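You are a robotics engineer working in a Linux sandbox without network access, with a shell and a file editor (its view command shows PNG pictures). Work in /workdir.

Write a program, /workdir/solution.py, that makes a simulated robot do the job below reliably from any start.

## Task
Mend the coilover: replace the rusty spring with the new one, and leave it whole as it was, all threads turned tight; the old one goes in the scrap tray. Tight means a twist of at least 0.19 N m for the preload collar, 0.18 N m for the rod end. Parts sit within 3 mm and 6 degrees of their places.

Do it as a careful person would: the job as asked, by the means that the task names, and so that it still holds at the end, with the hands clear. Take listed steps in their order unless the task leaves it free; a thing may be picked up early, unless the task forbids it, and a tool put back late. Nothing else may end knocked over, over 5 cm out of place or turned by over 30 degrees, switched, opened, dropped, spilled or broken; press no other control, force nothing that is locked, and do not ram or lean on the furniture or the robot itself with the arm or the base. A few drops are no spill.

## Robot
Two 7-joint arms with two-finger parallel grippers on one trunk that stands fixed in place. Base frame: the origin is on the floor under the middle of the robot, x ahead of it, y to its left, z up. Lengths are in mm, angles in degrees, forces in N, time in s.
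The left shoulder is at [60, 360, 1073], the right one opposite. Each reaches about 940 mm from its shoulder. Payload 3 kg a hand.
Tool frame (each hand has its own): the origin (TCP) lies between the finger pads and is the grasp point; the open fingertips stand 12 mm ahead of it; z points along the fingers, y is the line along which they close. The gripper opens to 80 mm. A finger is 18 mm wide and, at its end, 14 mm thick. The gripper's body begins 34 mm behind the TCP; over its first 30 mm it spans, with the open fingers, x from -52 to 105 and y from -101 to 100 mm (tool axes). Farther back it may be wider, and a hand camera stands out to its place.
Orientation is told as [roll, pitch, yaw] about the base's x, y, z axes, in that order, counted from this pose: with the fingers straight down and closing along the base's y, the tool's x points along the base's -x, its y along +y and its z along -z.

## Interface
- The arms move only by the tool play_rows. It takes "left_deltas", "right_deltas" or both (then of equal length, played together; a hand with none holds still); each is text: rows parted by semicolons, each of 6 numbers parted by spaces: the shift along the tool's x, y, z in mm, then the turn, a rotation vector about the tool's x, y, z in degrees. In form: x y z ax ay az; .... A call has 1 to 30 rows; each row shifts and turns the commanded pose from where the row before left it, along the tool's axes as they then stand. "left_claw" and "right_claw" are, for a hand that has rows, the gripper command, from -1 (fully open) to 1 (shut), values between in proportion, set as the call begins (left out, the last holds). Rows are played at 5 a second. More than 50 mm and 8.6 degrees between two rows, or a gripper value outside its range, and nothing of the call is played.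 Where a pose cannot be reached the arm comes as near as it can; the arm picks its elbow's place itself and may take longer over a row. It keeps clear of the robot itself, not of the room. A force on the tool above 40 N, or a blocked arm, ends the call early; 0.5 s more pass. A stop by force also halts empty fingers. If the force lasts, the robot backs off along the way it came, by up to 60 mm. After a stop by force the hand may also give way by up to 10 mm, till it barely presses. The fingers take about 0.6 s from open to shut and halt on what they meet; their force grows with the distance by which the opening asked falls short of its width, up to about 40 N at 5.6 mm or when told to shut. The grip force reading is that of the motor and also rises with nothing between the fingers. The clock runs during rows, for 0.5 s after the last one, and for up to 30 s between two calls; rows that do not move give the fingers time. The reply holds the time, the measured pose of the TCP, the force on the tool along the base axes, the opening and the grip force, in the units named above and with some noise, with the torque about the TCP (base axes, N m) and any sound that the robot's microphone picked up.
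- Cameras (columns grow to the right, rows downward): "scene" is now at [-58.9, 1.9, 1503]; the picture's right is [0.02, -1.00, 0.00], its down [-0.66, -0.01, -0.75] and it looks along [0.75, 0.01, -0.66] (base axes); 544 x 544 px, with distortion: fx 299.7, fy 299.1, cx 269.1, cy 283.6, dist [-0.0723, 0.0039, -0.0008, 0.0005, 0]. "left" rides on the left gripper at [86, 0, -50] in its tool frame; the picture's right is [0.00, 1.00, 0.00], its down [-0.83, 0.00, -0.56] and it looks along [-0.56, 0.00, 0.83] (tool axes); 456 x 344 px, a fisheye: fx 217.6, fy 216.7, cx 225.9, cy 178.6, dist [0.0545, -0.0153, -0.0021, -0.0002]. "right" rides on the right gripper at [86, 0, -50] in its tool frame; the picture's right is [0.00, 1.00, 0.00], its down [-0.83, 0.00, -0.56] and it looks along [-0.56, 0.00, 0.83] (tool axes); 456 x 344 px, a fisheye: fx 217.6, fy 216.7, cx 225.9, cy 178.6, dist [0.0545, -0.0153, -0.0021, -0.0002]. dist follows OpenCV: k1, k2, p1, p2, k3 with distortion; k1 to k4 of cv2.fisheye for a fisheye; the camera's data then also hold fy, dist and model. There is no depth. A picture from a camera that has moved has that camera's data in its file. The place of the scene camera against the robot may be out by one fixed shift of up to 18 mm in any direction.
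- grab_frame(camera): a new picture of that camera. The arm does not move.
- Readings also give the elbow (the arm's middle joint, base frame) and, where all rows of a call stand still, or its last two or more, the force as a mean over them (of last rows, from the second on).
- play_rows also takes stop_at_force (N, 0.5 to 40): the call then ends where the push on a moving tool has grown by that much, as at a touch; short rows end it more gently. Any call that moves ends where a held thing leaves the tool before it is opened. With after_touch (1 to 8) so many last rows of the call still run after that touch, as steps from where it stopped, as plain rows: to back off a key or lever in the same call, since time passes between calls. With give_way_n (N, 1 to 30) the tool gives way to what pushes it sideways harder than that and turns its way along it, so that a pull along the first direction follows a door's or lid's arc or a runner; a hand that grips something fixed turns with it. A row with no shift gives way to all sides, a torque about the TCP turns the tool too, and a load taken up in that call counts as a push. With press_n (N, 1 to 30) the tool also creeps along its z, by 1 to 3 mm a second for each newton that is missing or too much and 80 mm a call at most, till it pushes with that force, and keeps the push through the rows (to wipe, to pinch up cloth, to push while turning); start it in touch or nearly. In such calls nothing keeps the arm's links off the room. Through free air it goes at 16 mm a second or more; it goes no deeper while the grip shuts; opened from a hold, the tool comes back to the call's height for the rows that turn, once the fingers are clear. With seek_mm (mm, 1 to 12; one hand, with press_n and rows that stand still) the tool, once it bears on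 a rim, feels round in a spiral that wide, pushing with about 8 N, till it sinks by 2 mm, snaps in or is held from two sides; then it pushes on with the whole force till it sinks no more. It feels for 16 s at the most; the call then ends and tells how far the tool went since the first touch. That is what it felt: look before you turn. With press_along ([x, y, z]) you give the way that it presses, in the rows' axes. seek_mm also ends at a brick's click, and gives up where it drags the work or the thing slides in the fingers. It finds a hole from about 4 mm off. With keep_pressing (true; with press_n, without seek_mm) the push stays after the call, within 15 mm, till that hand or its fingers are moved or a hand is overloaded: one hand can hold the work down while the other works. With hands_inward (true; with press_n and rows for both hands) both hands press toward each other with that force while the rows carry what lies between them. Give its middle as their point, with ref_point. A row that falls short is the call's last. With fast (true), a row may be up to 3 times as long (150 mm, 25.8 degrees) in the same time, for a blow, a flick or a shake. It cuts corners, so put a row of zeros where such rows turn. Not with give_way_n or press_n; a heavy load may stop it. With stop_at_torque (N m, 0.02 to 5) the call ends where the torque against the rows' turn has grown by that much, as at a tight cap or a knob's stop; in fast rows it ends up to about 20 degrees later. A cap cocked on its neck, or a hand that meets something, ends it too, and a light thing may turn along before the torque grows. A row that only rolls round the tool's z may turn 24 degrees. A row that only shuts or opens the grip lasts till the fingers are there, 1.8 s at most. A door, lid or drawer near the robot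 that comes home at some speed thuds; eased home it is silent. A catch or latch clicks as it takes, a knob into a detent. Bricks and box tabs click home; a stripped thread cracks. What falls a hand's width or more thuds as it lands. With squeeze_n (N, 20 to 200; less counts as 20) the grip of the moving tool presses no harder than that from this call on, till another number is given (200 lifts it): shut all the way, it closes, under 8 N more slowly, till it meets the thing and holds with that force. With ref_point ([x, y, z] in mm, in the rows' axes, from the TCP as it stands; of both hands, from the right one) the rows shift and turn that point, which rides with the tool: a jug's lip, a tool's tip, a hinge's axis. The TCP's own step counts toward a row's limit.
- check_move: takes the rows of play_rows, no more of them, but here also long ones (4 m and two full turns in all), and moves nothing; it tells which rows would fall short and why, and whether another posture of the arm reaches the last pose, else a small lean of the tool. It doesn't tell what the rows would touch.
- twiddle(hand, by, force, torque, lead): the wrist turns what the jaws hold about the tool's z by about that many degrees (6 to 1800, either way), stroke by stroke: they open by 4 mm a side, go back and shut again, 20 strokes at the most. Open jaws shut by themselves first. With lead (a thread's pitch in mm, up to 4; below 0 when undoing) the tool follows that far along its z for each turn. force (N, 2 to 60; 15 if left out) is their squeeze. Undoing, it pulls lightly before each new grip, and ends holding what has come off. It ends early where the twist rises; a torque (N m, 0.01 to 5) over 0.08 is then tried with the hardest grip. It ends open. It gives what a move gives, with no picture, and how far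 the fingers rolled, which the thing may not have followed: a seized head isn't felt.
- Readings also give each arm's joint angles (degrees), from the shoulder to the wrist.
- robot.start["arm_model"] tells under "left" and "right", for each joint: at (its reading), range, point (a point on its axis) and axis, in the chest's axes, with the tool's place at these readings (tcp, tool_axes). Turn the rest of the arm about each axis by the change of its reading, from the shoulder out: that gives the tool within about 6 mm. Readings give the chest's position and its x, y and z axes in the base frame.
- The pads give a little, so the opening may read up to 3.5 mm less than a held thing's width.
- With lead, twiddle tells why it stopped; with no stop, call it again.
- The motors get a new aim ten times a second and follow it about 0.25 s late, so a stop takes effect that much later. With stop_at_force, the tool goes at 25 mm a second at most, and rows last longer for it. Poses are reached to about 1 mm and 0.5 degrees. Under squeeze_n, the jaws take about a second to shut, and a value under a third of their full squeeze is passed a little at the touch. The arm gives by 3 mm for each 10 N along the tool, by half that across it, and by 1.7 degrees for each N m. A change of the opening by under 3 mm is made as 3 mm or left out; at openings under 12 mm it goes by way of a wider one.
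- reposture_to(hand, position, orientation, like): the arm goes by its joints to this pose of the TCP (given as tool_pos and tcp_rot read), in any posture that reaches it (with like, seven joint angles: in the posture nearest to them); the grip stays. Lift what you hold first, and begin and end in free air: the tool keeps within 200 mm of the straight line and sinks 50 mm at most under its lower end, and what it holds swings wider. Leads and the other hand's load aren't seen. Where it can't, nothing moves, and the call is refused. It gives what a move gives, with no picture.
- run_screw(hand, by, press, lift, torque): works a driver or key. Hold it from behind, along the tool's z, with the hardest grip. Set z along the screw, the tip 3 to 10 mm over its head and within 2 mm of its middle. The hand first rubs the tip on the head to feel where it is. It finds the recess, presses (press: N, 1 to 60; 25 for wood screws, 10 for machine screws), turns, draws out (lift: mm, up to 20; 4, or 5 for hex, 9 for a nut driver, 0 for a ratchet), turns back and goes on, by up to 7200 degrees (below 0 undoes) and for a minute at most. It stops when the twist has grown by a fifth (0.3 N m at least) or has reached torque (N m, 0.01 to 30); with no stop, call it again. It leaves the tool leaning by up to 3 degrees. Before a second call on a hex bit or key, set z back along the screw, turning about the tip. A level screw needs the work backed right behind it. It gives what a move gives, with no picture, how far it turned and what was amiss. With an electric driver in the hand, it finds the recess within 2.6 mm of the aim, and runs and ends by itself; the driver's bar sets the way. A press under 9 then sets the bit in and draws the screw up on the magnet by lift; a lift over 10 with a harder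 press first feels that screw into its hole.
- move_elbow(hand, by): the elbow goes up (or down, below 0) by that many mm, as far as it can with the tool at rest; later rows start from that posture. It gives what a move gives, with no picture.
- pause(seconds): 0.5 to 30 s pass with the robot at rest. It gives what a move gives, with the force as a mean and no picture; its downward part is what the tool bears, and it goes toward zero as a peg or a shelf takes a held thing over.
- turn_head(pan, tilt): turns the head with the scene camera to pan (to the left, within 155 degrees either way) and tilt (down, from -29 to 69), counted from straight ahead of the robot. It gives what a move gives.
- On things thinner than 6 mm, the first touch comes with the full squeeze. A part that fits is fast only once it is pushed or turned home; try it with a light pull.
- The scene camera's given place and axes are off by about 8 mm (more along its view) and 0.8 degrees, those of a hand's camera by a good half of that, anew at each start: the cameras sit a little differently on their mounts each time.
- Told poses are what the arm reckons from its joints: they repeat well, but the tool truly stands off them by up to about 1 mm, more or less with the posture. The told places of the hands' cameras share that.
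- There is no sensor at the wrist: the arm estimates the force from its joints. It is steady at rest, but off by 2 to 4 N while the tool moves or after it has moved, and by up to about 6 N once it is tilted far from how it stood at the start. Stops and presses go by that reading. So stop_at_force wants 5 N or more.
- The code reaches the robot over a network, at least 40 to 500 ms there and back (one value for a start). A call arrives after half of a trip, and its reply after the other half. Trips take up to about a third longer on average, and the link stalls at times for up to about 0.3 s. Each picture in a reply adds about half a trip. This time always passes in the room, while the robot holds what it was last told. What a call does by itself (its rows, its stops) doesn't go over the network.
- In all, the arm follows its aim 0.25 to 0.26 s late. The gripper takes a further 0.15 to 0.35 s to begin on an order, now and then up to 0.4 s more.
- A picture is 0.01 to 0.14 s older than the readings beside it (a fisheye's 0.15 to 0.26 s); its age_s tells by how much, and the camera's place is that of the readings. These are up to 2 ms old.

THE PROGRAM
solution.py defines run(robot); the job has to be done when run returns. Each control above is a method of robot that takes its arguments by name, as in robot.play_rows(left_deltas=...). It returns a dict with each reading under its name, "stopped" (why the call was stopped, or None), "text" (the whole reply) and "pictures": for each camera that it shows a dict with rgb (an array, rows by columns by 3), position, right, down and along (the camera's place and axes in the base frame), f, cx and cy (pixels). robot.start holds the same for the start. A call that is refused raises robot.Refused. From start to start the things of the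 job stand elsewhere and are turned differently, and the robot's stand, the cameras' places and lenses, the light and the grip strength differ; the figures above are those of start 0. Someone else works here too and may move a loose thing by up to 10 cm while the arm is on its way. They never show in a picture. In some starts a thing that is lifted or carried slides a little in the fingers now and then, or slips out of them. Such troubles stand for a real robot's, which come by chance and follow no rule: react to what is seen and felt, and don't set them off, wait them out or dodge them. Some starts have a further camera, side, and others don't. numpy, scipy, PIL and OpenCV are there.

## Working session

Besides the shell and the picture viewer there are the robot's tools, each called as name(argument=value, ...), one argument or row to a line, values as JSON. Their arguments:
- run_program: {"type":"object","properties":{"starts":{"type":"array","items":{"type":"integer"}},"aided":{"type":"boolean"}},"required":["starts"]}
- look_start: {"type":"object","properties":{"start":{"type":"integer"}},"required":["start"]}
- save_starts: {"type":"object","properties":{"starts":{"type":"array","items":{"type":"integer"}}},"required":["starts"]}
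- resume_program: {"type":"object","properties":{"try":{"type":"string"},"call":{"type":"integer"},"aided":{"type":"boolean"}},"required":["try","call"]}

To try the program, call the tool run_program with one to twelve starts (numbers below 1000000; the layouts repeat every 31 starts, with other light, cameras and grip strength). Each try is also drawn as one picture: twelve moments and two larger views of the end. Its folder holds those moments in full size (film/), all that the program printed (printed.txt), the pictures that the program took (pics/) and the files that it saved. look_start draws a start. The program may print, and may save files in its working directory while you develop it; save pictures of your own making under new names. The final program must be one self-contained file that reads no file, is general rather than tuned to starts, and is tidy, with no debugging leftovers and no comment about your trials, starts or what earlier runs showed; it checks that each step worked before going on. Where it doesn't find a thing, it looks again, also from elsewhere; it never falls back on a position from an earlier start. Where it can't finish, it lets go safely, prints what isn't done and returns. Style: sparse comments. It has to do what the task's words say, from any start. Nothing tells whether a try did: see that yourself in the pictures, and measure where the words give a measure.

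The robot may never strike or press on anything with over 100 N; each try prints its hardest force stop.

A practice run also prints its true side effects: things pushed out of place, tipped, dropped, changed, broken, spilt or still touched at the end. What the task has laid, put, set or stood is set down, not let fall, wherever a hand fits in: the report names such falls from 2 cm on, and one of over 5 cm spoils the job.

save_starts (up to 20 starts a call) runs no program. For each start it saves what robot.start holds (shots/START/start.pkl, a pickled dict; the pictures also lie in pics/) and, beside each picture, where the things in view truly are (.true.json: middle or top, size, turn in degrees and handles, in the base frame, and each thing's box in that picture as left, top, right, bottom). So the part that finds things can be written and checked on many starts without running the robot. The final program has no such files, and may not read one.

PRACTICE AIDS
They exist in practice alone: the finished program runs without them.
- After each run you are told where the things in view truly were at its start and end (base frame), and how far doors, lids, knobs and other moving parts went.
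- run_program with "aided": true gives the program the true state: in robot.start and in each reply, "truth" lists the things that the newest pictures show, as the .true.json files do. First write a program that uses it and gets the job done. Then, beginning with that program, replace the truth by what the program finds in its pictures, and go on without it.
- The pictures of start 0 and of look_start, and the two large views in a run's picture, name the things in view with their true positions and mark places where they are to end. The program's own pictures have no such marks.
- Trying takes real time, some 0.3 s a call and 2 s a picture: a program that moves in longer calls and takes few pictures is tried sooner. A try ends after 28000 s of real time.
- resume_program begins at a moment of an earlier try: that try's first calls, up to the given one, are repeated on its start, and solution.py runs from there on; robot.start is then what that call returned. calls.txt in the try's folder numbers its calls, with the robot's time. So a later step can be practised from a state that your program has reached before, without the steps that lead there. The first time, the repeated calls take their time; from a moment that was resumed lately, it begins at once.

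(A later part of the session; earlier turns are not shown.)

run_program(
  starts=[0,15],
  aided=true,
)

```text
start 0: the program ran to its end; ended at 382 s after 193 calls; force stops 0; side effects: none; picture: runs/007_start0/film.png
truly, at the start (base frame, mm): damper middle [808.0, -130.0, 850.0], turned -90.0 degrees; spring guide middle [808.0, -130.0, 822.0], turned -89.0 degrees; bump stop middle [808.0, -130.0, 893.0], turned -90.0 degrees; spring middle [689.0, -189.0, 793.0], turned 127.0 degrees; top spring seat middle [808.0, -130.0, 929.0], turned -90.0 degrees; preload collar middle [808.0, -130.0, 810.0], turned -90.0 degrees; rod end middle [808.0, -130.0, 960.0], turned -90.0 degrees; rusty spring middle [808.0, -130.0, 872.0], turned -90.0 degrees; scrap top [822.0, 85.0, 744.0], turned -90.0 degrees
truly, at the end (base frame, mm): damper middle [808.0, -130.0, 850.0], turned -91.0 degrees; spring guide middle [808.0, -130.0, 822.0], turned -90.0 degrees; bump stop middle [808.0, -130.0, 894.0], turned -91.0 degrees; spring middle [808.0, -130.0, 872.0], turned 124.0 degrees; top spring seat middle [808.0, -130.0, 929.0], turned -92.0 degrees; preload collar middle [808.0, -130.0, 810.0], turned -91.0 degrees; rod end middle [808.0, -130.0, 960.0], turned 60.0 degrees; rusty spring middle [818.0, 60.0, 797.0], turned -75.0 degrees; scrap top [822.0, 85.0, 744.0], turned -90.0 degrees; peg board middle [792.0, -420.0, 749.0], turned -90.0 degrees; scrap tray middle [822.0, 85.0, 760.0], turned -90.0 degrees; leaflet middle [1052.0, -63.0, 873.0], turned -89.0 degrees
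9.8] F [-2.7 -1.6  0. ] T [ 0.21 -0.22 -0.07] gap 11.1 39.7 stop stopped in row 9 (right hand): the force on the tool changed by as much as was asked; the commanded pose now lies on the row's line, as far along as the tool got
     ["stopped in row 9 (right hand): the force on the tool changed by as much as was asked; the commanded pose now lies on the row's line, as far along as the tool got"]
    TRUE held_end rod end ([808.0, -131.0, 968.0], 90.0, 0, [946.0, 989.0], 'rel', array([-0.5, -1.1, -9.5]))
    TRUE held_end damper ([808.0, -131.0, 850.0], -88.0, 0, [752.0, 948.0], 'rel', array([  -0.5,   -1.1, -127.5]))
turn t 272.8 p [ 807.8 -130.1  977. ] rpy [0.1, -0.2, -89.9] F [0.7 0.  2.6] T [ 0.12  0.06 -0.08] gap 11.1 40.1 stop None
turn t 300.9 p [ 808.1 -130.2  973.3] rpy [0.0, -0.1, -90.1] F [-1.4 -1.   1.3] T [ 0.14 -0.15 -0.04] gap 11.1 40.2 stop None
turn t 329.1 p [ 807.8 -130.1  970.2] rpy [0.2, -0.1, -90.0] F [ 0.1 -1.3  1.8] T [ 0.02  0.   -0.01] gap 11.1 40.1 stop None
turn t 343.1 p [ 808.  -130.1  969. ] rpy [0.2, -0.1, -89.9] F [-1.2 -0.9  1. ] T [ 0.07 -0.15  0.01] gap 11.1 40.1 stop None
turn t 350.0 p [ 808.2 -129.9  968.2] rpy [0.0, -0.1, -67.7] F [-1.6 -1.6  1.8] T [-0.01 -0.06  0.04] gap 11.1 40.5 stop None
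    TRUE held_end rod end ([808.0, -130.0, 960.0], 112.0, 0, [939.0, 982.0], 'rel', array([-0.2, -0.1, -8.2]))
    TRUE held_end damper ([808.0, -130.0, 850.0], -93.0, 0, [752.0, 948.0], 'rel', array([-2.000e-01, -1.000e-01, -1.182e+02]))
-70.3 0.05 11.1
-73.2 0.07 11.1
-76.3 0.04 11.1
-79.3 0.04 11.1
-82.1 0.04 11.1
-85.1 -0.06 11.1
-88.5 0.01 11.1
-91.2 0.06 11.1
-94.4 0.14 11.1
-97.2 0.01 11.1
-100.4 -0.01 11.1
-103.4 0.14 11.1
-106.1 0.1 11.1
-109.2 0.03 11.1
-112.2 0.08 11.1
-115.0 0.06 11.1
-118.1 0.09 11.1
-121.5 -0.02 11.1
-121.5 -0.04 11.1
-121.8 0.22 11.1
    TRUE held_end rod end ([806.0, -131.0, 960.0], 58.0, 1, [939.0, 982.0], 'rel', array([ 0.3,  0. , -7.5]))
    TRUE held_end damper ([807.0, -131.0, 850.0], -93.0, 1, [752.0, 949.0], 'rel', array([   1.3,    0. , -117.5]))
    TRUE done rod end ([808.0, -130.0, 960.0], 58.0, 0, [939.0, 982.0], 'rel', array([  3.2,   2. , -19.2]))
    TRUE done damper ([808.0, -130.0, 850.0], -92.0, 0, [752.0, 948.0], 'rel', array([   3.2,    2. , -129.2]))
    TRUE done top spring seat ([808.0, -131.0, 929.0], -94.0, 0, [920.0, 939.0], 'rel', array([  3.2,   1. , -50.2]))
    TRUE done spring ([808.0, -130.0, 872.0], 123.0, 0, [818.0, 927.0], 'rel', array([   3.2,    2. , -107.2]))

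start 15: the program ran to its end; ended at 361 s after 193 calls; force stops 0; side effects: none; picture: runs/007_start15/film.png
truly, at the start (base frame, mm): damper middle [808.0, -230.0, 850.0], turned -90.0 degrees; spring guide middle [808.0, -230.0, 822.0], turned -89.0 degrees; bump stop middle [808.0, -230.0, 893.0], turned -90.0 degrees; spring middle [962.0, -377.0, 793.0], turned -28.0 degrees; top spring seat middle [808.0, -230.0, 929.0], turned -90.0 degrees; preload collar middle [808.0, -230.0, 810.0], turned -90.0 degrees; rod end middle [808.0, -230.0, 960.0], turned -90.0 degrees; rusty spring middle [808.0, -230.0, 872.0], turned -90.0 degrees; scrap top [822.0, -15.0, 744.0], turned -90.0 degrees
truly, at the end (base frame, mm): damper middle [808.0, -230.0, 850.0], turned -93.0 degrees; spring guide middle [807.0, -230.0, 822.0], turned -93.0 degrees; bump stop middle [808.0, -230.0, 894.0], turned -91.0 degrees; spring middle [808.0, -230.0, 872.0], turned -23.0 degrees; top spring seat middle [808.0, -230.0, 929.0], turned -95.0 degrees; preload collar middle [808.0, -230.0, 810.0], turned -93.0 degrees; rod end middle [808.0, -230.0, 960.0], turned 53.0 degrees; rusty spring middle [819.0, -41.0, 797.0], turned -74.0 degrees; scrap top [822.0, -15.0, 744.0], turned -90.0 degrees; scrap tray middle [822.0, -15.0, 760.0], turned -90.0 degrees; peg board middle [793.0, -519.0, 749.0], turned -90.0 degrees
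-0.1, 0.2, 89.8] F [-3.  -1.1  1.1] T [ 0.22 -0.3  -0.2 ] gap 10.9 36.7 stop stopped in row 8 (right hand): the force on the tool changed by as much as was asked; the commanded pose now lies on the row's line, as far along as the tool got
     ["stopped in row 8 (right hand): the force on the tool changed by as much as was asked; the commanded pose now lies on the row's line, as far along as the tool got"]
    TRUE held_end rod end ([808.0, -229.0, 968.0], 90.0, 0, [946.0, 989.0], 'rel', array([  0.4,   2. , -10.7]))
    TRUE held_end damper ([808.0, -229.0, 850.0], -89.0, 0, [752.0, 948.0], 'rel', array([   0.4,    2. , -128.7]))
turn t 255.1 p [ 807.7 -230.   978. ] rpy [-0.1, 0.3, -90.0] F [1.  3.3 0.9] T [ 0.29 -0.04 -0.12] gap 10.9 36.9 stop None
turn t 283.8 p [ 807.4 -230.2  975. ] rpy [0.0, 0.1, -90.2] F [0.7 0.4 3.3] T [ 0.   -0.44 -0.18] gap 10.9 37.1 stop None
turn t 311.6 p [ 807.2 -230.5  971.2] rpy [0.1, 0.1, -90.0] F [ 0.9  1.2 -0.7] T [ 0.13 -0.37 -0.27] gap 10.9 37.4 stop None
turn t 325.4 p [ 807.8 -230.5  969.8] rpy [-0.1, 0.1, -89.9] F [-0.3  1.4  1.5] T [ 0.02 -0.45 -0.14] gap 10.9 36.9 stop None
turn t 331.9 p [ 807.1 -230.9  969.5] rpy [0.3, -0.1, -67.6] F [-0.1 -0.5  5. ] T [ 0.3  -0.5  -0.08] gap 10.9 37.3 stop None
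    TRUE held_end rod end ([807.0, -231.0, 960.0], 112.0, 0, [939.0, 982.0], 'rel', array([-0.1, -0.1, -9.5]))
    TRUE held_end damper ([808.0, -230.0, 850.0], -93.0, 0, [752.0, 948.0], 'rel', array([   0.9,    0.9, -119.5]))
-70.6 0.0 10.9
-73.2 0.15 10.9
-76.1 0.11 10.9
-79.4 0.03 10.9
-82.1 -0.05 10.9
-85.4 -0.1 10.9
-88.3 -0.1 10.9
-91.1 -0.06 10.9
-94.4 -0.04 10.9
-97.1 0.01 10.9
-100.4 -0.04 10.9
-103.2 -0.05 10.9
-106.2 0.01 10.9
-109.3 0.06 10.9
-112.2 0.18 10.9
-115.0 0.18 10.9
-118.0 0.14 10.9
-121.0 0.1 10.9
-124.0 -0.08 10.9
-127.1 -0.07 10.9
    TRUE held_end rod end ([808.0, -230.0, 960.0], 53.0, 0, [939.0, 982.0], 'rel', array([ 0.4,  0.9, -9.9]))
    TRUE held_end damper ([808.0, -230.0, 850.0], -93.0, 0, [752.0, 948.0], 'rel', array([   0.4,    0.9, -119.9]))
    TRUE done rod end ([808.0, -230.0, 960.0], 53.0, 0, [939.0, 982.0], 'rel', array([ -0.3,  -0.5, -44.2]))
    TRUE done damper ([808.0, -230.0, 850.0], -93.0, 0, [752.0, 948.0], 'rel', array([  -0.3,   -0.5, -154.2]))
    TRUE done top spring seat ([808.0, -230.0, 929.0], -95.0, 0, [920.0, 939.0], 'rel', array([ -0.3,  -0.5, -75.2]))
    TRUE done spring ([808.0, -230.0, 872.0], -23.0, 0, [818.0, 927.0], 'rel', array([  -0.3,   -0.5, -132.2]))
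```

```bash
cd /workdir; for d in $(ls -d runs/* | tail -2); do echo == $d; cut -c1-200 $d/printed.txt | grep -v "^     \['stopped"; done
```

```text
== runs/007_start0
    TRUE survey spring ([689.0, -189.0, 793.0], 127.0, 0, [739.0, 848.0], 'rel', array([  68.5,   61.3, -337.1]))
    TRUE survey peg board None
    TRUE survey scrap tray None
grip t 19.8 p [ 808.1 -129.6  969.1] rpy [0.1, 0.0, -90.1] F [-1.24, -0.45, 2.49] T [ 0.21 -0.07 -0.13] gap 11.1 40.4 stop None
    TRUE held_end rod end ([808.0, -130.0, 960.0], -90.0, 0, [939.0, 982.0], 'rel', array([-0.1, -0.4, -9.1]))
turn t 23.3 p [ 808.  -130.   969.7] rpy [-0.1, 0.0, 89.9] F [-1.1 -0.1  3.1] T [ 0.08  0.02 -0.03] gap 11.1 40.1 stop None
turn t 52.2 p [ 808.2 -129.8  973. ] rpy [-0.2, 0.1, 90.0] F [-1.3  0.6  0.7] T [ 0.01 -0.18 -0.05] gap 11.1 40.1 stop None
turn t 80.6 p [ 808.  -130.   975.9] rpy [-0.2, 0.0, 90.2] F [ 1.3 -1.6  1.7] T [0.3  0.11 0.01] gap 11.1 39.7 stop None
turn t 108.8 p [ 808.  -129.6  978.8] rpy [-0.2, 0.2, 90.0] F [ 0.2 -0.2  0.9] T [ 0.06  0.06 -0.05] gap 11.1 39.9 stop None
off t 110.8 p [ 808. -130.  999.] rpy [-0.2, 0.2, 89.8] F [-1.2, -1.55, 1.25] T [ 0.23 -0.12  0.07] gap 11.1 39.6 stop None
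    TRUE held_end rod end ([808.0, -130.0, 988.0], 90.0, 0, [967.0, 1010.0], 'rel', array([  0.,   0., -11.]))
    TRUE held_end damper ([808.0, -130.0, 850.0], -87.0, 0, [752.0, 948.0], 'rel', array([   0.,    0., -149.]))
    TRUE peg_far rod end ([793.0, -420.0, 992.0], 114.0, 0, [970.0, 1013.0], 'rel', array([ -0.4,   0.2, -10.7]))
    TRUE peg_far spring ([689.0, -189.0, 793.0], 127.0, 0, [739.0, 848.0], 'rel', array([-104.4,  231.2, -209.7]))
    TRUE peg_far peg board ([793.0, -420.0, 749.0], -90.0, 0, [740.0, 759.0], 'rel', array([-4.000e-01,  2.000e-01, -2.537e+02]))
    TRUE peg rod end ([792.0, -420.0, 842.0], 114.0, 0, [821.0, 863.0], 'rel', array([ -0.8,  -0.1, -10.6]))
over peg t 118.5 p [ 793.1 -419.8  797.3] rpy [-0.1, 0.0, 114.3] F [-0.4, -2.56, 1.44] T [ 0.39  0.   -0.01] gap 11.1 39.5 stop None
    TRUE peg rod end ([793.0, -420.0, 786.0], 114.0, 0, [765.0, 808.0], 'rel', array([ -0.1,  -0.2, -11.3]))
on peg t 122.0 p [ 793.5 -420.   780.2] rpy [-0.1, 0.0, 114.3] F [-1.2 -0.6  1.6] T [ 0.16 -0.16 -0.01] gap 11.1 40.2 stop stopped in row 12 (right hand): the force on the tool changed by as much as w
     ["stopped in row 12 (right hand): the force on the tool changed by as much as was asked; the commanded pose now lies on the row's line, as far along as the tool got"]
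    TRUE onpeg rod end ([793.0, -420.0, 769.0], 114.0, 0, [748.0, 791.0], 'rel', array([ -0.5,   0. , -11.2]))
    TRUE onpeg peg board ([793.0, -420.0, 749.0], -90.0, 0, [740.0, 759.0], 'rel', array([ -0.5,   0. , -31.2]))
    TRUE left_end rod end ([793.0, -420.0, 769.0], 114.0, 0, [748.0, 791.0], 'rel', array([ -0.3,  -0.1, -60.8]))
    TRUE pre_seat top spring seat ([808.0, -130.0, 929.0], -87.0, 0, [920.0, 939.0], 'rel', array([  0. ,  -0.8, -55.3]))
at seat t 134.9 p [ 808.8 -129.9  944.1] rpy [0.0, 0.1, 0.0] F [-0.25, -1.02, 1.26] T [0.14 0.01 0.03] gap 40.0 0.0 stop None
grip seat t 136.3 p [ 808.8 -129.8  944.1] rpy [0.0, 0.1, 0.0] F [-0.11, -1.0, 1.16] T [0.13 0.03 0.03] gap 27.0 39.7 stop None
    TRUE held_seat top spring seat ([808.0, -130.0, 929.0], -87.0, 0, [920.0, 939.0], 'rel', array([ -0.8,  -0.2, -15.1]))
seat up t 139.4 p [ 808.6 -129.9  989.8] rpy [0.0, 0.1, 0.0] F [-0.53, -0.93, -0.05] T [ 0.24 -0.07 -0.17] gap 27.0 40.1 stop None
    TRUE held_seat top spring seat ([808.0, -130.0, 975.0], -87.0, 0, [966.0, 985.0], 'rel', array([ -0.6,  -0.1, -14.8]))
    TRUE held_seat damper ([808.0, -130.0, 850.0], -87.0, 0, [752.0, 948.0], 'rel', array([-6.000e-01, -1.000e-01, -1.398e+02]))
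    TRUE held_seat top spring seat ([620.0, -480.0, 976.0], -87.0, 0, [967.0, 986.0], 'rel', array([ -0.1,  -0.1, -14.6]))
    TRUE held_seat spring ([689.0, -189.0, 793.0], 127.0, 0, [739.0, 848.0], 'rel', array([  68.9,  290.9, -197.6]))
    TRUE held_seat top spring seat ([618.0, -480.0, 761.0], -87.0, 0, [752.0, 771.0], 'rel', array([ -1.2,   0.3, -14.5]))
seat down t 148.8 p [ 620.3 -480.3  763.9] rpy [0.0, 0.1, 0.0] F [-0.6 -0.4  1.9] T [ 0.16 -0.02  0.  ] gap 27.0 39.6 stop stopped in row 9 (right hand): the force on the tool changed by as much as wa
     ["stopped in row 9 (right hand): the force on the tool changed by as much as was asked; the commanded pose now lies on the row's line, as far along as the tool got"]
    TRUE left_seat top spring seat ([619.0, -481.0, 749.0], -87.0, 0, [740.0, 759.0], 'rel', array([ -0.7,  -0.9, -64.3]))
    TRUE pre_rusty rusty spring ([808.0, -130.0, 872.0], -87.0, 0, [818.0, 927.0], 'rel', array([-1.000e-01, -7.000e-01, -1.171e+02]))
at rusty t 162.3 p [ 807.5 -128.9  915.6] rpy [-0.1, -34.8, 17.3] F [-1.01, -1.8, 2.51] T [0.1  0.05 0.14] gap 80.0 0.1 stop None
grip rusty t 164.2 p [ 807.6 -129.2  915.7] rpy [0.0, -34.9, 17.3] F [-1.36, -1.55, 3.4] T [0.13 0.07 0.11] gap 52.3 39.8 stop None
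    TRUE held_rusty rusty spring ([808.0, -130.0, 872.0], -87.0, 0, [818.0, 927.0], 'rel', array([  0.4,  -0.8, -43.7]))
rusty up t 168.9 p [ 807.9 -129.  1068.4] rpy [-0.1, -34.9, 17.3] F [-0.17, -1.44, -0.34] T [0.17 0.11 0.11] gap 52.4 39.9 stop None
    TRUE held_rusty rusty spring ([808.0, -130.0, 1025.0], -87.0, 0, [970.0, 1080.0], 'rel', array([  0.1,  -1. , -43.4]))
    TRUE held_rusty damper ([808.0, -130.0, 850.0], -87.0, 0, [752.0, 948.0], 'rel', array([ 1.000e-01, -1.000e+00, -2.184e+02]))
    TRUE held_rusty spring guide ([808.0, -130.0, 822.0], -86.0, 0, [816.0, 829.0], 'rel', array([ 1.000e-01, -1.000e+00, -2.464e+02]))
    TRUE held_rusty bump stop ([808.0, -130.0, 894.0], -87.0, 0, [882.0, 905.0], 'rel', array([ 1.000e-01, -1.000e+00, -1.744e+02]))
    TRUE held_rusty rusty spring ([789.0, 52.0, 1025.0], -75.0, 0, [970.0, 1080.0], 'rel', array([  0.9,  -0.2, -43.4]))
    TRUE held_rusty scrap tray ([822.0, 85.0, 760.0], -90.0, 0, [740.0, 780.0], 'rel', array([  33.9,   32.8, -308.4]))
    TRUE held_rusty rusty spring ([817.0, 60.0, 815.0], -75.0, 0, [760.0, 869.0], 'rel', array([  0.1,  -0.7, -42.8]))
    TRUE held_rusty scrap tray ([822.0, 85.0, 760.0], -90.0, 0, [740.0, 780.0], 'rel', array([  5.1,  24.3, -97.8]))
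rusty down t 177.8 p [817.6  61.2 840.9] rpy [-0.1, -34.9, 29.1] F [-0.3 -1.4  2.3] T [0.05 0.14 0.11] gap 52.4 40.2 stop stopped in row 9 (right hand): the force on the tool changed by as much as was
     ["stopped in row 9 (right hand): the force on the tool changed by as much as was asked; the commanded pose now lies on the row's line, as far along as the tool got"]
    TRUE left_rusty rusty spring ([818.0, 60.0, 797.0], -75.0, 0, [743.0, 852.0], 'rel', array([  1.1,  -1.3, -93.8]))
    TRUE bare damper ([808.0, -130.0, 850.0], -87.0, 0, [752.0, 948.0], 'rel', array([ 5.000e-01,  1.000e-01, -1.507e+02]))
    TRUE bare spring guide ([808.0, -130.0, 822.0], -86.0, 0, [816.0, 829.0], 'rel', array([ 5.000e-01,  1.000e-01, -1.787e+02]))
    TRUE bare bump stop ([808.0, -130.0, 894.0], -87.0, 0, [882.0, 905.0], 'rel', array([ 5.000e-01,  1.000e-01, -1.067e+02]))
    TRUE bare spring ([689.0, -189.0, 793.0], 127.0, 0, [739.0, 848.0], 'rel', array([-118.5,  -58.9, -207.7]))
    TRUE pre_new spring ([689.0, -189.0, 793.0], 127.0, 0, [739.0, 848.0], 'rel', array([  39.2,   11. , -217. ]))
over new t 190.1 p [ 689.2 -189.2  889.5] rpy [-0.1, -30.0, 15.3] F [-0.93, -1.99, 1.53] T [ 0.31 -0.03  0.06] gap 80.0 0.2 stop None
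    TRUE pre_new spring ([689.0, -189.0, 793.0], 127.0, 0, [739.0, 848.0], 'rel', array([ -0.2,   0.2, -96.5]))
at new t 193.8 p [ 688.8 -188.7  838. ] rpy [-0.1, -30.0, 15.3] F [-0.93, -1.8, 4.02] T [0.29 0.04 0.13] gap 80.0 0.0 stop None
grip new t 196.1 p [ 688.7 -188.7  838.1] rpy [-0.1, -30.0, 15.3] F [-1.14, -1.78, 4.19] T [0.27 0.03 0.13] gap 53.4 40.0 stop None
    TRUE held_new spring ([689.0, -189.0, 794.0], 127.0, 0, [739.0, 848.0], 'rel', array([  0.3,  -0.3, -44.1]))
    TRUE held_new spring ([689.0, -190.0, 836.0], 127.0, 0, [781.0, 890.0], 'rel', array([ -0.2,  -0.8, -44.6]))
new over t 202.8 p [ 807.6 -130.  1075.4] rpy [0.1, -30.1, 17.0] F [-0.24, -0.89, -0.19] T [0.19 0.01 0.03] gap 53.4 39.9 stop None
    TRUE held_new spring ([808.0, -130.0, 1030.0], 129.0, 0, [976.0, 1085.0], 'rel', array([  0.4,   0. , -45.4]))
new mid t 209.6 p [ 808.3 -129.9  944.9] rpy [0.1, -30.1, 17.1] F [-2.34, -1.97, -0.79] T [ 0.28 -0.18  0.11] gap 53.4 40.1 stop None
    TRUE held_new spring ([808.0, -130.0, 900.0], 129.0, 0, [846.0, 955.0], 'rel', array([ -0.3,  -0.1, -44.9]))
    TRUE held_new damper ([808.0, -130.0, 850.0], -87.0, 0, [752.0, 948.0], 'rel', array([ -0.3,  -0.1, -94.9]))
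new down t 214.0 p [ 807.7 -130.1  917.1] rpy [0.1, -30.0, 17.1] F [-1.1 -0.9  1.1] T [0.17 0.1  0.04] gap 53.4 39.8 stop stopped in row 17 (right hand): the force on the tool changed by as much as wa
     ["stopped in row 17 (right hand): the force on the tool changed by as much as was asked; the commanded pose now lies on the row's line, as far along as the tool got"]
    TRUE held_new spring ([808.0, -130.0, 872.0], 129.0, 0, [818.0, 927.0], 'rel', array([  0.3,   0.1, -45.1]))
    TRUE held_new damper ([808.0, -130.0, 850.0], -87.0, 0, [752.0, 948.0], 'rel', array([  0.3,   0.1, -67.1]))
    TRUE left_new spring ([808.0, -130.0, 872.0], 129.0, 0, [818.0, 927.0], 'rel', array([   0.4,    0.5, -117.8]))
    TRUE left_new damper ([808.0, -130.0, 850.0], -87.0, 0, [752.0, 948.0], 'rel', array([   0.4,    0.5, -139.8]))
    TRUE pre_seat2 top spring seat ([619.0, -481.0, 749.0], -87.0, 0, [740.0, 759.0], 'rel', array([ -1.3,  -0.3, -64.8]))
grip seat t 230.3 p [ 619.9 -480.8  764.8] rpy [-0.1, -0.2, 0.1] F [0.3, 0.73, 1.29] T [0.   0.02 0.05] gap 26.9 39.9 stop None
    TRUE held_seat top spring seat ([619.0, -481.0, 750.0], -87.0, 0, [740.0, 759.0], 'rel', array([ -0.9,  -0.2, -14.8]))
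    TRUE held_seat top spring seat ([808.0, -131.0, 965.0], -87.0, 0, [955.0, 974.0], 'rel', array([ -0.2,  -0.4, -15.2]))
    TRUE held_seat damper ([808.0, -130.0, 850.0], -87.0, 0, [752.0, 948.0], 'rel', array([  -0.2,    0.6, -130.2]))
seat on t 242.2 p [ 808.5 -130.   945. ] rpy [-0.2, 0.0, 0.0] F [-0.7 -1.1  2. ] T [ 0.22 -0.03 -0.02] gap 26.9 40.8 stop stopped in row 21 (right hand): the force on the tool changed by as much as wa
     ["stopped in row 21 (right hand): the force on the tool changed by as much as was asked; the commanded pose now lies on the row's line, as far along as the tool got"]
    TRUE held_seat top spring seat ([808.0, -130.0, 929.0], -87.0, 0, [920.0, 939.0], 'rel', array([ -0.5,   0. , -16. ]))
    TRUE held_seat damper ([808.0, -130.0, 850.0], -87.0, 0, [752.0, 948.0], 'rel', array([ -0.5,   0. , -95. ]))
    TRUE left_seat2 top spring seat ([808.0, -130.0, 929.0], -87.0, 0, [920.0, 939.0], 'rel', array([  0.2,   0.3, -60.7]))
    TRUE left_seat2 spring ([808.0, -130.0, 872.0], 129.0, 0, [818.0, 927.0], 'rel', array([   0.2,    0.3, -117.7]))
    TRUE left_seat2 damper ([808.0, -130.0, 850.0], -87.0, 0, [752.0, 948.0], 'rel', array([   0.2,    0.3, -139.7]))
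    TRUE pre_end2 rod end ([793.0, -420.0, 769.0], 114.0, 0, [748.0, 791.0], 'rel', array([  0.3,  -0.3, -60.6]))
grip end t 256.4 p [ 792.5 -419.4  779.3] rpy [0.0, 0.1, 114.3] F [0.26, -1.51, 2.13] T [ 0.27  0.05 -0.01] gap 11.1 39.9 stop None
    TRUE held_end rod end ([792.0, -420.0, 769.0], 114.0, 0, [748.0, 791.0], 'rel', array([ -0.5,  -0.6, -10.3]))
    TRUE held_end rod end ([808.0, -131.0, 975.0], 90.0, 0, [953.0, 996.0], 'rel', array([ 0.3, -1.1, -9.7]))
    TRUE held_end damper ([808.0, -130.0, 850.0], -87.0, 0, [752.0, 948.0], 'rel', array([ 3.000e-01, -1.000e-01, -1.347e+02]))
end on t 267.2 p [ 808.5 -129.9  977.5] rpy [0.0, 0.0, 89.8] F [-2.7 -1.6  0. ] T [ 0.21 -0.22 -0.07] gap 11.1 39.7 stop stopped in row 9 (right hand): the force on the tool changed by as much as was 
     ["stopped in row 9 (right hand): the force on the tool changed by as much as was asked; the commanded pose now lies on the row's line, as far along as the tool got"]
    TRUE held_end rod end ([808.0, -131.0, 968.0], 90.0, 0, [946.0, 989.0], 'rel', array([-0.5, -1.1, -9.5]))
    TRUE held_end damper ([808.0, -131.0, 850.0], -88.0, 0, [752.0, 948.0], 'rel', array([  -0.5,   -1.1, -127.5]))
turn t 272.8 p [ 807.8 -130.1  977. ] rpy [0.1, -0.2, -89.9] F [0.7 0.  2.6] T [ 0.12  0.06 -0.08] gap 11.1 40.1 stop None
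turn t 300.9 p [ 808.1 -130.2  973.3] rpy [0.0, -0.1, -90.1] F [-1.4 -1.   1.3] T [ 0.14 -0.15 -0.04] gap 11.1 40.2 stop None
turn t 329.1 p [ 807.8 -130.1  970.2] rpy [0.2, -0.1, -90.0] F [ 0.1 -1.3  1.8] T [ 0.02  0.   -0.01] gap 11.1 40.1 stop None
turn t 343.1 p [ 808.  -130.1  969. ] rpy [0.2, -0.1, -89.9] F [-1.2 -0.9  1. ] T [ 0.07 -0.15  0.01] gap 11.1 40.1 stop None
turn t 350.0 p [ 808.2 -129.9  968.2] rpy [0.0, -0.1, -67.7] F [-1.6 -1.6  1.8] T [-0.01 -0.06  0.04] gap 11.1 40.5 stop None
    TRUE held_end rod end ([808.0, -130.0, 960.0], 112.0, 0, [939.0, 982.0], 'rel', array([-0.2, -0.1, -8.2]))
    TRUE held_end damper ([808.0, -130.0, 850.0], -93.0, 0, [752.0, 948.0], 'rel', array([-2.000e-01, -1.000e-01, -1.182e+02]))
-70.3 0.05 11.1
-73.2 0.07 11.1
-76.3 0.04 11.1
-79.3 0.04 11.1
-82.1 0.04 11.1
-85.1 -0.06 11.1
-88.5 0.01 11.1
-91.2 0.06 11.1
-94.4 0.14 11.1
-97.2 0.01 11.1
-100.4 -0.01 11.1
-103.4 0.14 11.1
-106.1 0.1 11.1
-109.2 0.03 11.1
-112.2 0.08 11.1
-115.0 0.06 11.1
-118.1 0.09 11.1
-121.5 -0.02 11.1
-121.5 -0.04 11.1
-121.8 0.22 11.1
    TRUE held_end rod end ([806.0, -131.0, 960.0], 58.0, 1, [939.0, 982.0], 'rel', array([ 0.3,  0. , -7.5]))
    TRUE held_end damper ([807.0, -131.0, 850.0], -93.0, 1, [752.0, 949.0], 'rel', array([   1.3,    0. , -117.5]))
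    TRUE done rod end ([808.0, -130.0, 960.0], 58.0, 0, [939.0, 982.0], 'rel', array([  3.2,   2. , -19.2]))
    TRUE done damper ([808.0, -130.0, 850.0], -92.0, 0, [752.0, 948.0], 'rel', array([   3.2,    2. , -129.2]))
    TRUE done top spring seat ([808.0, -131.0, 929.0], -94.0, 0, [920.0, 939.0], 'rel', array([  3.2,   1. , -50.2]))
    TRUE done spring ([808.0, -130.0, 872.0], 123.0, 0, [818.0, 927.0], 'rel', array([   3.2,    2. , -107.2]))
== runs/007_start15
    TRUE survey spring ([962.0, -377.0, 793.0], -28.0, 0, [739.0, 848.0], 'rel', array([ 342.3, -127.1, -336.7]))
    TRUE survey peg board None
    TRUE survey scrap tray None
grip t 18.4 p [ 808. -230.  969.] rpy [0.0, 0.0, -89.8] F [-2.67, 2.37, 0.77] T [-0.2  -0.36 -0.36] gap 10.9 37.3 stop None
    TRUE held_end rod end ([808.0, -230.0, 960.0], -90.0, 0, [939.0, 982.0], 'rel', array([ 0.,  0., -9.]))
turn t 21.7 p [ 807.8 -230.2  969.6] rpy [-0.1, 0.2, 90.2] F [-2.4  0.5  0.8] T [-0.02 -0.17 -0.12] gap 10.9 36.6 stop None
turn t 50.3 p [ 808.  -229.9  973.4] rpy [0.0, 0.2, 90.0] F [-1.3  1.5  1.2] T [-0.05 -0.14 -0.07] gap 10.9 37.0 stop None
turn t 77.7 p [ 807.9 -230.3  976.4] rpy [0.0, 0.2, 90.0] F [-1.3 -1.  -0.2] T [ 0.04 -0.38 -0.25] gap 10.9 37.3 stop None
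turn t 105.1 p [ 807.6 -229.8  979.1] rpy [0.1, 0.2, 90.0] F [-0.4  0.3 -0.8] T [ 0.06  0.03 -0.06] gap 10.9 36.8 stop None
off t 107.0 p [ 807.8 -229.9  999.8] rpy [0.1, 0.2, 89.8] F [-1.83, 0.89, -0.56] T [ 0.03 -0.03 -0.26] gap 10.9 37.0 stop None
    TRUE held_end rod end ([808.0, -229.0, 989.0], 90.0, 0, [967.0, 1010.0], 'rel', array([  0.2,   0.9, -10.8]))
    TRUE held_end damper ([808.0, -230.0, 850.0], -87.0, 0, [752.0, 948.0], 'rel', array([ 2.000e-01, -1.000e-01, -1.498e+02]))
    TRUE peg_far rod end ([793.0, -520.0, 992.0], 40.0, 0, [970.0, 1013.0], 'rel', array([  0.1,   0.2, -10.3]))
    TRUE peg_far spring ([962.0, -377.0, 793.0], -28.0, 0, [739.0, 848.0], 'rel', array([ 169.1,  143.2, -209.3]))
    TRUE peg_far peg board ([793.0, -520.0, 749.0], -90.0, 0, [740.0, 759.0], 'rel', array([ 1.000e-01,  2.000e-01, -2.533e+02]))
    TRUE peg rod end ([793.0, -519.0, 842.0], 40.0, 0, [820.0, 863.0], 'rel', array([  0.2,   0.9, -10.6]))
over peg t 113.9 p [ 793.  -519.9  797.8] rpy [0.0, 0.0, 40.4] F [-0.69, 0.98, -0.41] T [ 0.02  0.02 -0.22] gap 10.9 36.7 stop None
    TRUE peg rod end ([794.0, -519.0, 787.0], 40.0, 0, [766.0, 809.0], 'rel', array([  1. ,   0.9, -10.8]))
on peg t 117.2 p [ 793.2 -519.7  780.3] rpy [0.0, 0.0, 40.4] F [-1.5  1.7  1.9] T [-0.03 -0.18 -0.18] gap 10.9 37.3 stop stopped in row 12 (right hand): the force on the tool changed by as much as was
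     ["stopped in row 12 (right hand): the force on the tool changed by as much as was asked; the commanded pose now lies on the row's line, as far along as the tool got"]
    TRUE onpeg rod end ([794.0, -519.0, 769.0], 40.0, 0, [748.0, 791.0], 'rel', array([  0.8,   0.7, -11.3]))
    TRUE onpeg peg board ([794.0, -520.0, 749.0], -90.0, 0, [740.0, 759.0], 'rel', array([  0.8,  -0.3, -31.3]))
    TRUE left_end rod end ([794.0, -519.0, 769.0], 40.0, 0, [748.0, 791.0], 'rel', array([  0.7,   1.1, -61. ]))
    TRUE pre_seat top spring seat ([808.0, -230.0, 929.0], -87.0, 0, [920.0, 939.0], 'rel', array([  0.1,   0.2, -55. ]))
at seat t 127.3 p [ 807.9 -230.5  943.7] rpy [0.0, 0.0, 0.0] F [-3.02, 0.02, 0.31] T [ 0.26 -0.26 -0.09] gap 40.1 0.0 stop None
grip seat t 128.6 p [ 807.9 -230.3  943.8] rpy [0.0, -0.1, 0.0] F [-2.92, -0.01, 0.61] T [ 0.24 -0.27 -0.1 ] gap 26.9 37.0 stop None
    TRUE held_seat top spring seat ([808.0, -230.0, 929.0], -87.0, 0, [920.0, 939.0], 'rel', array([  0.1,   0.3, -14.8]))
seat up t 131.5 p [ 808.3 -230.8  989.8] rpy [0.0, -0.1, 0.0] F [-2.97, 0.63, -1.04] T [ 0.03 -0.34 -0.19] gap 26.9 37.1 stop None
    TRUE held_seat top spring seat ([808.0, -230.0, 975.0], -87.0, 0, [966.0, 985.0], 'rel', array([ -0.3,   0.8, -14.8]))
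    TRUE held_seat damper ([808.0, -230.0, 850.0], -87.0, 0, [752.0, 948.0], 'rel', array([  -0.3,    0.8, -139.8]))
    TRUE held_seat top spring seat ([621.0, -478.0, 975.0], -87.0, 0, [965.0, 984.0], 'rel', array([  0.8,   0.3, -14.5]))
    TRUE held_seat spring ([962.0, -377.0, 793.0], -28.0, 0, [739.0, 848.0], 'rel', array([ 341.8,  101.3, -196.5]))
    TRUE held_seat top spring seat ([620.0, -478.0, 760.0], -87.0, 0, [751.0, 770.0], 'rel', array([ -0.1,   0.8, -14.9]))
seat down t 140.2 p [ 620.3 -479.1  764. ] rpy [0.0, 0.0, 0.0] F [-2.1 -0.7  0.8] T [ 0.18 -0.18 -0.07] gap 26.9 36.5 stop stopped in row 8 (right hand): the force on the tool changed by as much as wa
     ["stopped in row 8 (right hand): the force on the tool changed by as much as was asked; the commanded pose now lies on the row's line, as far along as the tool got"]
    TRUE left_seat top spring seat ([621.0, -479.0, 749.0], -87.0, 0, [740.0, 759.0], 'rel', array([  0.8,  -0.3, -64.9]))
    TRUE pre_rusty rusty spring ([808.0, -230.0, 872.0], -87.0, 0, [818.0, 927.0], 'rel', array([-5.000e-01,  1.000e-01, -1.177e+02]))
at rusty t 152.2 p [ 808.3 -230.3  917.1] rpy [0.0, -35.0, 9.9] F [-0.9, 0.79, -0.86] T [ 0.08 -0.13 -0.36] gap 79.9 0.1 stop None
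grip rusty t 154.2 p [ 808.3 -230.2  917.2] rpy [-0.1, -35.0, 9.9] F [-0.97, 0.81, -0.52] T [ 0.08 -0.11 -0.34] gap 52.7 36.8 stop None
    TRUE held_rusty rusty spring ([808.0, -230.0, 872.0], -87.0, 0, [818.0, 927.0], 'rel', array([ -0.3,   0.2, -45.2]))
rusty up t 158.7 p [ 808.7 -230.4 1069.4] rpy [0.0, -35.0, 9.9] F [-0.4, 0.14, -3.06] T [ 0.19 -0.02 -0.22] gap 52.7 36.8 stop None
    TRUE held_rusty rusty spring ([809.0, -230.0, 1025.0], -87.0, 0, [970.0, 1079.0], 'rel', array([  0.3,   0.4, -44.4]))
    TRUE held_rusty damper ([808.0, -230.0, 850.0], -87.0, 0, [752.0, 948.0], 'rel', array([  -0.7,    0.4, -219.4]))
    TRUE held_rusty spring guide ([807.0, -230.0, 823.0], -85.0, 0, [816.0, 829.0], 'rel', array([  -1.7,    0.4, -246.4]))
    TRUE held_rusty bump stop ([808.0, -230.0, 894.0], -87.0, 0, [882.0, 905.0], 'rel', array([  -0.7,    0.4, -175.4]))
    TRUE held_rusty rusty spring ([788.0, -45.0, 1025.0], -74.0, 0, [970.0, 1079.0], 'rel', array([ -0.1,   0. , -44.3]))
    TRUE held_rusty scrap tray ([822.0, -15.0, 760.0], -90.0, 0, [740.0, 780.0], 'rel', array([  33.9,   30. , -309.3]))
    TRUE held_rusty rusty spring ([818.0, -40.0, 815.0], -74.0, 0, [760.0, 870.0], 'rel', array([ -0.1,   0.5, -44.9]))
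    TRUE held_rusty scrap tray ([822.0, -15.0, 760.0], -90.0, 0, [740.0, 780.0], 'rel', array([  3.9,  25.5, -99.9]))
rusty down t 169.0 p [818.6 -41.1 842.3] rpy [0.2, -35.2, 22.6] F [-1.3  1.7 -2. ] T [-0.05  0.13 -0.43] gap 52.7 36.9 stop stopped in row 8 (right hand): the force on the tool changed by as much as w
     ["stopped in row 8 (right hand): the force on the tool changed by as much as was asked; the commanded pose now lies on the row's line, as far along as the tool got"]
    TRUE left_rusty rusty spring ([819.0, -41.0, 797.0], -74.0, 0, [743.0, 852.0], 'rel', array([  0.7,  -0.1, -95.2]))
    TRUE bare damper ([808.0, -230.0, 850.0], -87.0, 0, [752.0, 948.0], 'rel', array([   0. ,   -1.7, -150.2]))
    TRUE bare spring guide ([807.0, -230.0, 823.0], -85.0, 0, [816.0, 829.0], 'rel', array([  -1. ,   -1.7, -177.2]))
    TRUE bare bump stop ([808.0, -230.0, 894.0], -87.0, 0, [882.0, 905.0], 'rel', array([   0. ,   -1.7, -106.2]))
    TRUE bare spring ([962.0, -377.0, 793.0], -28.0, 0, [739.0, 848.0], 'rel', array([ 154. , -148.7, -207.2]))
    TRUE pre_new spring ([962.0, -377.0, 793.0], -28.0, 0, [739.0, 848.0], 'rel', array([  39.8,   -3. , -217. ]))
over new t 181.6 p [ 962.2 -375.7  890.7] rpy [-0.2, -50.1, -0.8] F [0.25, 2.38, 0.25] T [ 0.12  0.08 -0.28] gap 79.9 0.0 stop None
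    TRUE pre_new spring ([962.0, -377.0, 793.0], -28.0, 0, [739.0, 848.0], 'rel', array([ -0.2,  -1.3, -97.7]))
at new t 184.9 p [ 961.8 -375.7  838.4] rpy [-0.2, -50.1, -0.8] F [0.41, 0.73, -0.55] T [ 0.34  0.28 -0.27] gap 79.9 0.1 stop None
grip new t 186.9 p [ 961.8 -376.1  838.6] rpy [-0.1, -50.2, -0.9] F [0.13, 0.3, -0.79] T [ 0.35  0.16 -0.3 ] gap 53.0 37.0 stop None
    TRUE held_new spring ([962.0, -377.0, 794.0], -28.0, 1, [739.0, 849.0], 'rel', array([  0.2,  -0.9, -44.6]))
    TRUE held_new spring ([962.0, -376.0, 836.0], -28.0, 1, [781.0, 891.0], 'rel', array([  0. ,  -0.2, -44.4]))
new over t 193.3 p [ 808.  -228.6 1074.5] rpy [-0.3, -50.0, 10.0] F [-1.52, 1.5, -2.51] T [ 0.36  0.09 -0.42] gap 53.0 36.8 stop None
    TRUE held_new spring ([809.0, -229.0, 1030.0], -17.0, 1, [975.0, 1085.0], 'rel', array([  1. ,  -0.4, -44.5]))
new mid t 199.8 p [ 806.8 -229.1  944.6] rpy [-0.3, -50.0, 10.0] F [-1.66, 2.4, -3.71] T [ 0.05 -0.33 -0.4 ] gap 53.0 36.8 stop None
    TRUE held_new spring ([807.0, -230.0, 900.0], -17.0, 1, [845.0, 955.0], 'rel', array([  0.2,  -0.9, -44.6]))
    TRUE held_new damper ([808.0, -230.0, 850.0], -87.0, 0, [752.0, 948.0], 'rel', array([  1.2,  -0.9, -94.6]))
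new down t 204.1 p [ 806.8 -228.6  917.3] rpy [-0.2, -50.1, 9.9] F [ 0.4  1.9 -0.6] T [ 0.16  0.22 -0.43] gap 53.0 37.1 stop stopped in row 17 (right hand): the force on the tool changed by as much as
     ["stopped in row 17 (right hand): the force on the tool changed by as much as was asked; the commanded pose now lies on the row's line, as far along as the tool got"]
    TRUE held_new spring ([807.0, -229.0, 873.0], -17.0, 1, [818.0, 928.0], 'rel', array([  0.2,  -0.4, -44.3]))
    TRUE held_new damper ([808.0, -230.0, 850.0], -87.0, 0, [752.0, 948.0], 'rel', array([  1.2,  -1.4, -67.3]))
    TRUE left_new spring ([807.0, -229.0, 872.0], -17.0, 0, [818.0, 927.0], 'rel', array([  -1.4,    1.3, -118. ]))
    TRUE left_new damper ([808.0, -230.0, 850.0], -87.0, 0, [752.0, 948.0], 'rel', array([  -0.4,    0.3, -140. ]))
    TRUE pre_seat2 top spring seat ([621.0, -479.0, 749.0], -87.0, 0, [740.0, 759.0], 'rel', array([  0. ,   1.5, -65.2]))
grip seat t 218.0 p [ 621.2 -480.3  765.1] rpy [-0.1, 0.0, 0.4] F [-0.72, -1.08, -0.82] T [ 0.24 -0.03  0.  ] gap 26.9 36.7 stop None
    TRUE held_seat top spring seat ([621.0, -480.0, 750.0], -87.0, 0, [740.0, 759.0], 'rel', array([ -0.2,   0.3, -15.1]))
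    TRUE held_seat top spring seat ([807.0, -230.0, 965.0], -86.0, 0, [955.0, 975.0], 'rel', array([ -0.4,   0.6, -15.3]))
    TRUE held_seat damper ([808.0, -230.0, 850.0], -87.0, 0, [752.0, 948.0], 'rel', array([   0.6,    0.6, -130.3]))
seat on t 228.9 p [ 808.4 -229.7  944.9] rpy [0.0, 0.0, 0.4] F [-1.4 -1.4  1.3] T [ 0.2  -0.14 -0.23] gap 26.9 36.7 stop stopped in row 21 (right hand): the force on the tool changed by as much as was
     ["stopped in row 21 (right hand): the force on the tool changed by as much as was asked; the commanded pose now lies on the row's line, as far along as the tool got"]
    TRUE held_seat top spring seat ([807.0, -230.0, 930.0], -86.0, 0, [920.0, 939.0], 'rel', array([ -1.4,  -0.3, -14.9]))
    TRUE held_seat damper ([808.0, -230.0, 850.0], -87.0, 0, [752.0, 948.0], 'rel', array([ -0.4,  -0.3, -94.9]))
    TRUE left_seat2 top spring seat ([808.0, -229.0, 929.0], -87.0, 0, [920.0, 939.0], 'rel', array([  0.6,   1.4, -60.3]))
    TRUE left_seat2 spring ([807.0, -230.0, 872.0], -17.0, 0, [818.0, 927.0], 'rel', array([  -0.4,    0.4, -117.3]))
    TRUE left_seat2 damper ([808.0, -230.0, 850.0], -87.0, 0, [752.0, 948.0], 'rel', array([   0.6,    0.4, -139.3]))
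    TRUE pre_end2 rod end ([794.0, -519.0, 769.0], 40.0, 0, [748.0, 791.0], 'rel', array([  2.2,   1.1, -60.9]))
grip end t 240.5 p [ 791.8 -520.1  780.2] rpy [0.0, 0.2, 40.3] F [-1.66, 0.74, 0.72] T [ 0.03 -0.12 -0.23] gap 10.9 37.1 stop None
    TRUE held_end rod end ([793.0, -519.0, 769.0], 40.0, 0, [748.0, 791.0], 'rel', array([  1.2,   1.1, -11.2]))
    TRUE held_end rod end ([807.0, -229.0, 974.0], 90.0, 0, [952.0, 995.0], 'rel', array([ -0.2,   1.5, -10.5]))
    TRUE held_end damper ([808.0, -230.0, 850.0], -87.0, 0, [752.0, 948.0], 'rel', array([   0.8,    0.5, -134.5]))
end on t 249.9 p [ 807.6 -231.   978.7] rpy [-0.1, 0.2, 89.8] F [-3.  -1.1  1.1] T [ 0.22 -0.3  -0.2 ] gap 10.9 36.7 stop stopped in row 8 (right hand): the force on the tool changed by as much as was
     ["stopped in row 8 (right hand): the force on the tool changed by as much as was asked; the commanded pose now lies on the row's line, as far along as the tool got"]
    TRUE held_end rod end ([808.0, -229.0, 968.0], 90.0, 0, [946.0, 989.0], 'rel', array([  0.4,   2. , -10.7]))
    TRUE held_end damper ([808.0, -229.0, 850.0], -89.0, 0, [752.0, 948.0], 'rel', array([   0.4,    2. , -128.7]))
turn t 255.1 p [ 807.7 -230.   978. ] rpy [-0.1, 0.3, -90.0] F [1.  3.3 0.9] T [ 0.29 -0.04 -0.12] gap 10.9 36.9 stop None
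turn t 283.8 p [ 807.4 -230.2  975. ] rpy [0.0, 0.1, -90.2] F [0.7 0.4 3.3] T [ 0.   -0.44 -0.18] gap 10.9 37.1 stop None
turn t 311.6 p [ 807.2 -230.5  971.2] rpy [0.1, 0.1, -90.0] F [ 0.9  1.2 -0.7] T [ 0.13 -0.37 -0.27] gap 10.9 37.4 stop None
turn t 325.4 p [ 807.8 -230.5  969.8] rpy [-0.1, 0.1, -89.9] F [-0.3  1.4  1.5] T [ 0.02 -0.45 -0.14] gap 10.9 36.9 stop None
turn t 331.9 p [ 807.1 -230.9  969.5] rpy [0.3, -0.1, -67.6] F [-0.1 -0.5  5. ] T [ 0.3  -0.5  -0.08] gap 10.9 37.3 stop None
    TRUE held_end rod end ([807.0, -231.0, 960.0], 112.0, 0, [939.0, 982.0], 'rel', array([-0.1, -0.1, -9.5]))
    TRUE held_end damper ([808.0, -230.0, 850.0], -93.0, 0, [752.0, 948.0], 'rel', array([   0.9,    0.9, -119.5]))
-70.6 0.0 10.9
-73.2 0.15 10.9
-76.1 0.11 10.9
-79.4 0.03 10.9
-82.1 -0.05 10.9
-85.4 -0.1 10.9
-88.3 -0.1 10.9
-91.1 -0.06 10.9
-94.4 -0.04 10.9
-97.1 0.01 10.9
-100.4 -0.04 10.9
-103.2 -0.05 10.9
-106.2 0.01 10.9
-109.3 0.06 10.9
-112.2 0.18 10.9
-115.0 0.18 10.9
-118.0 0.14 10.9
-121.0 0.1 10.9
-124.0 -0.08 10.9
-127.1 -0.07 10.9
    TRUE held_end rod end ([808.0, -230.0, 960.0], 53.0, 0, [939.0, 982.0], 'rel', array([ 0.4,  0.9, -9.9]))
    TRUE held_end damper ([808.0, -230.0, 850.0], -93.0, 0, [752.0, 948.0], 'rel', array([   0.4,    0.9, -119.9]))
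    TRUE done rod end ([808.0, -230.0, 960.0], 53.0, 0, [939.0, 982.0], 'rel', array([ -0.3,  -0.5, -44.2]))
    TRUE done damper ([808.0, -230.0, 850.0], -93.0, 0, [752.0, 948.0], 'rel', array([  -0.3,   -0.5, -154.2]))
    TRUE done top spring seat ([808.0, -230.0, 929.0], -95.0, 0, [920.0, 939.0], 'rel', array([ -0.3,  -0.5, -75.2]))
    TRUE done spring ([808.0, -230.0, 872.0], -23.0, 0, [818.0, 927.0], 'rel', array([  -0.3,   -0.5, -132.2]))
```

```bash
cd /workdir && cp solution.py tmp/aided1.py && cat > tmp/pk.py <<'E'
import sys,pickle,os
from PIL import Image,ImageDraw
out,cols,sc=sys.argv[1],int(sys.argv[2]),float(sys.argv[3])
ims=[]
for f in sys.argv[4:]:
    i=Image.fromarray(pickle.load(open(f,'rb'))['pic']['rgb']); i=i.resize((int(i.width*sc),int(i.height*sc)),Image.LANCZOS)
    ImageDraw.Draw(i).text((3,3),os.path.basename(f)[:-4],fill=(255,255,0)); ims.append(i)
w=max(i.width for i in ims);h=max(i.height for i in ims)
W=Image.new('RGB',(w*cols,h*((len(ims)+cols-1)//cols)))
for k,i in enumerate(ims): W.paste(i,((k%cols)*w,(k//cols)*h))
W.save(out)
E
ls runs/007_start15/*.pkl | xargs -n1 basename | tr '\n' ' '; cd runs/007_start15; python3 ../../tmp/pk.py ../../tmp/a.png 4 1 01_* 02_* 09_* 11_* 14_* 17_* 20_* 24_* 28_* 30_* 33_* 36_*; grep -n "" calls.txt | sed -n '148,170p' | tr '\n' ' '
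```

```text
01_survey.pkl 02_cal.pkl 03_cal.pkl 04_cal.pkl 05_cal.pkl 06_cal.pkl 07_pre_end.pkl 08_held_end.pkl 09_held_end.pkl 10_peg_far.pkl 11_peg.pkl 12_peg.pkl 13_onpeg.pkl 14_left_end.pkl 15_pre_seat.pkl 16_held_seat.pkl 17_held_seat.pkl 18_held_seat.pkl 19_held_seat.pkl 20_left_seat.pkl 21_pre_rusty.pkl 22_pre_rusty.pkl 23_held_rusty.pkl 24_held_rusty.pkl 25_held_rusty.pkl 26_held_rusty.pkl 27_left_rusty.pkl 28_bare.pkl 29_pre_new.pkl 30_pre_new.pkl 31_held_new.pkl 32_held_new.pkl 33_held_new.pkl 34_held_new.pkl 35_held_new.pkl 36_left_new.pkl 37_pre_seat2.pkl 38_held_seat.pkl 39_held_seat.pkl 40_held_seat.pkl 41_left_seat2.pkl 42_pre_end2.pkl 43_held_end.pkl 44_held_end.pkl 45_held_end.pkl 46_held_end.pkl 47_held_end.pkl 48_done.pkl 49_done.pkl 148:148 270.0 s play_rows 149:149 273.3 s play_rows 150:150 276.9 s play_rows 151:151 280.2 s play_rows 152:152 283.8 s play_rows 153:153 287.1 s play_rows 154:154 291.1 s play_rows 155:155 294.6 s play_rows 156:156 298.0 s play_rows 157:157 301.2 s play_rows 158:158 304.9 s play_rows 159:159 308.1 s play_rows 160:160 311.6 s play_rows 161:161 314.9 s play_rows 162:162 318.4 s play_rows 163:163 321.8 s play_rows 164:164 325.4 s play_rows 165:165 328.7 s play_rows 166:166 331.9 s play_rows 167:167 332.1 s grab_frame 168:168 333.2 s play_rows 169:169 334.3 s play_rows 170:170 335.3 s play_rows 
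```

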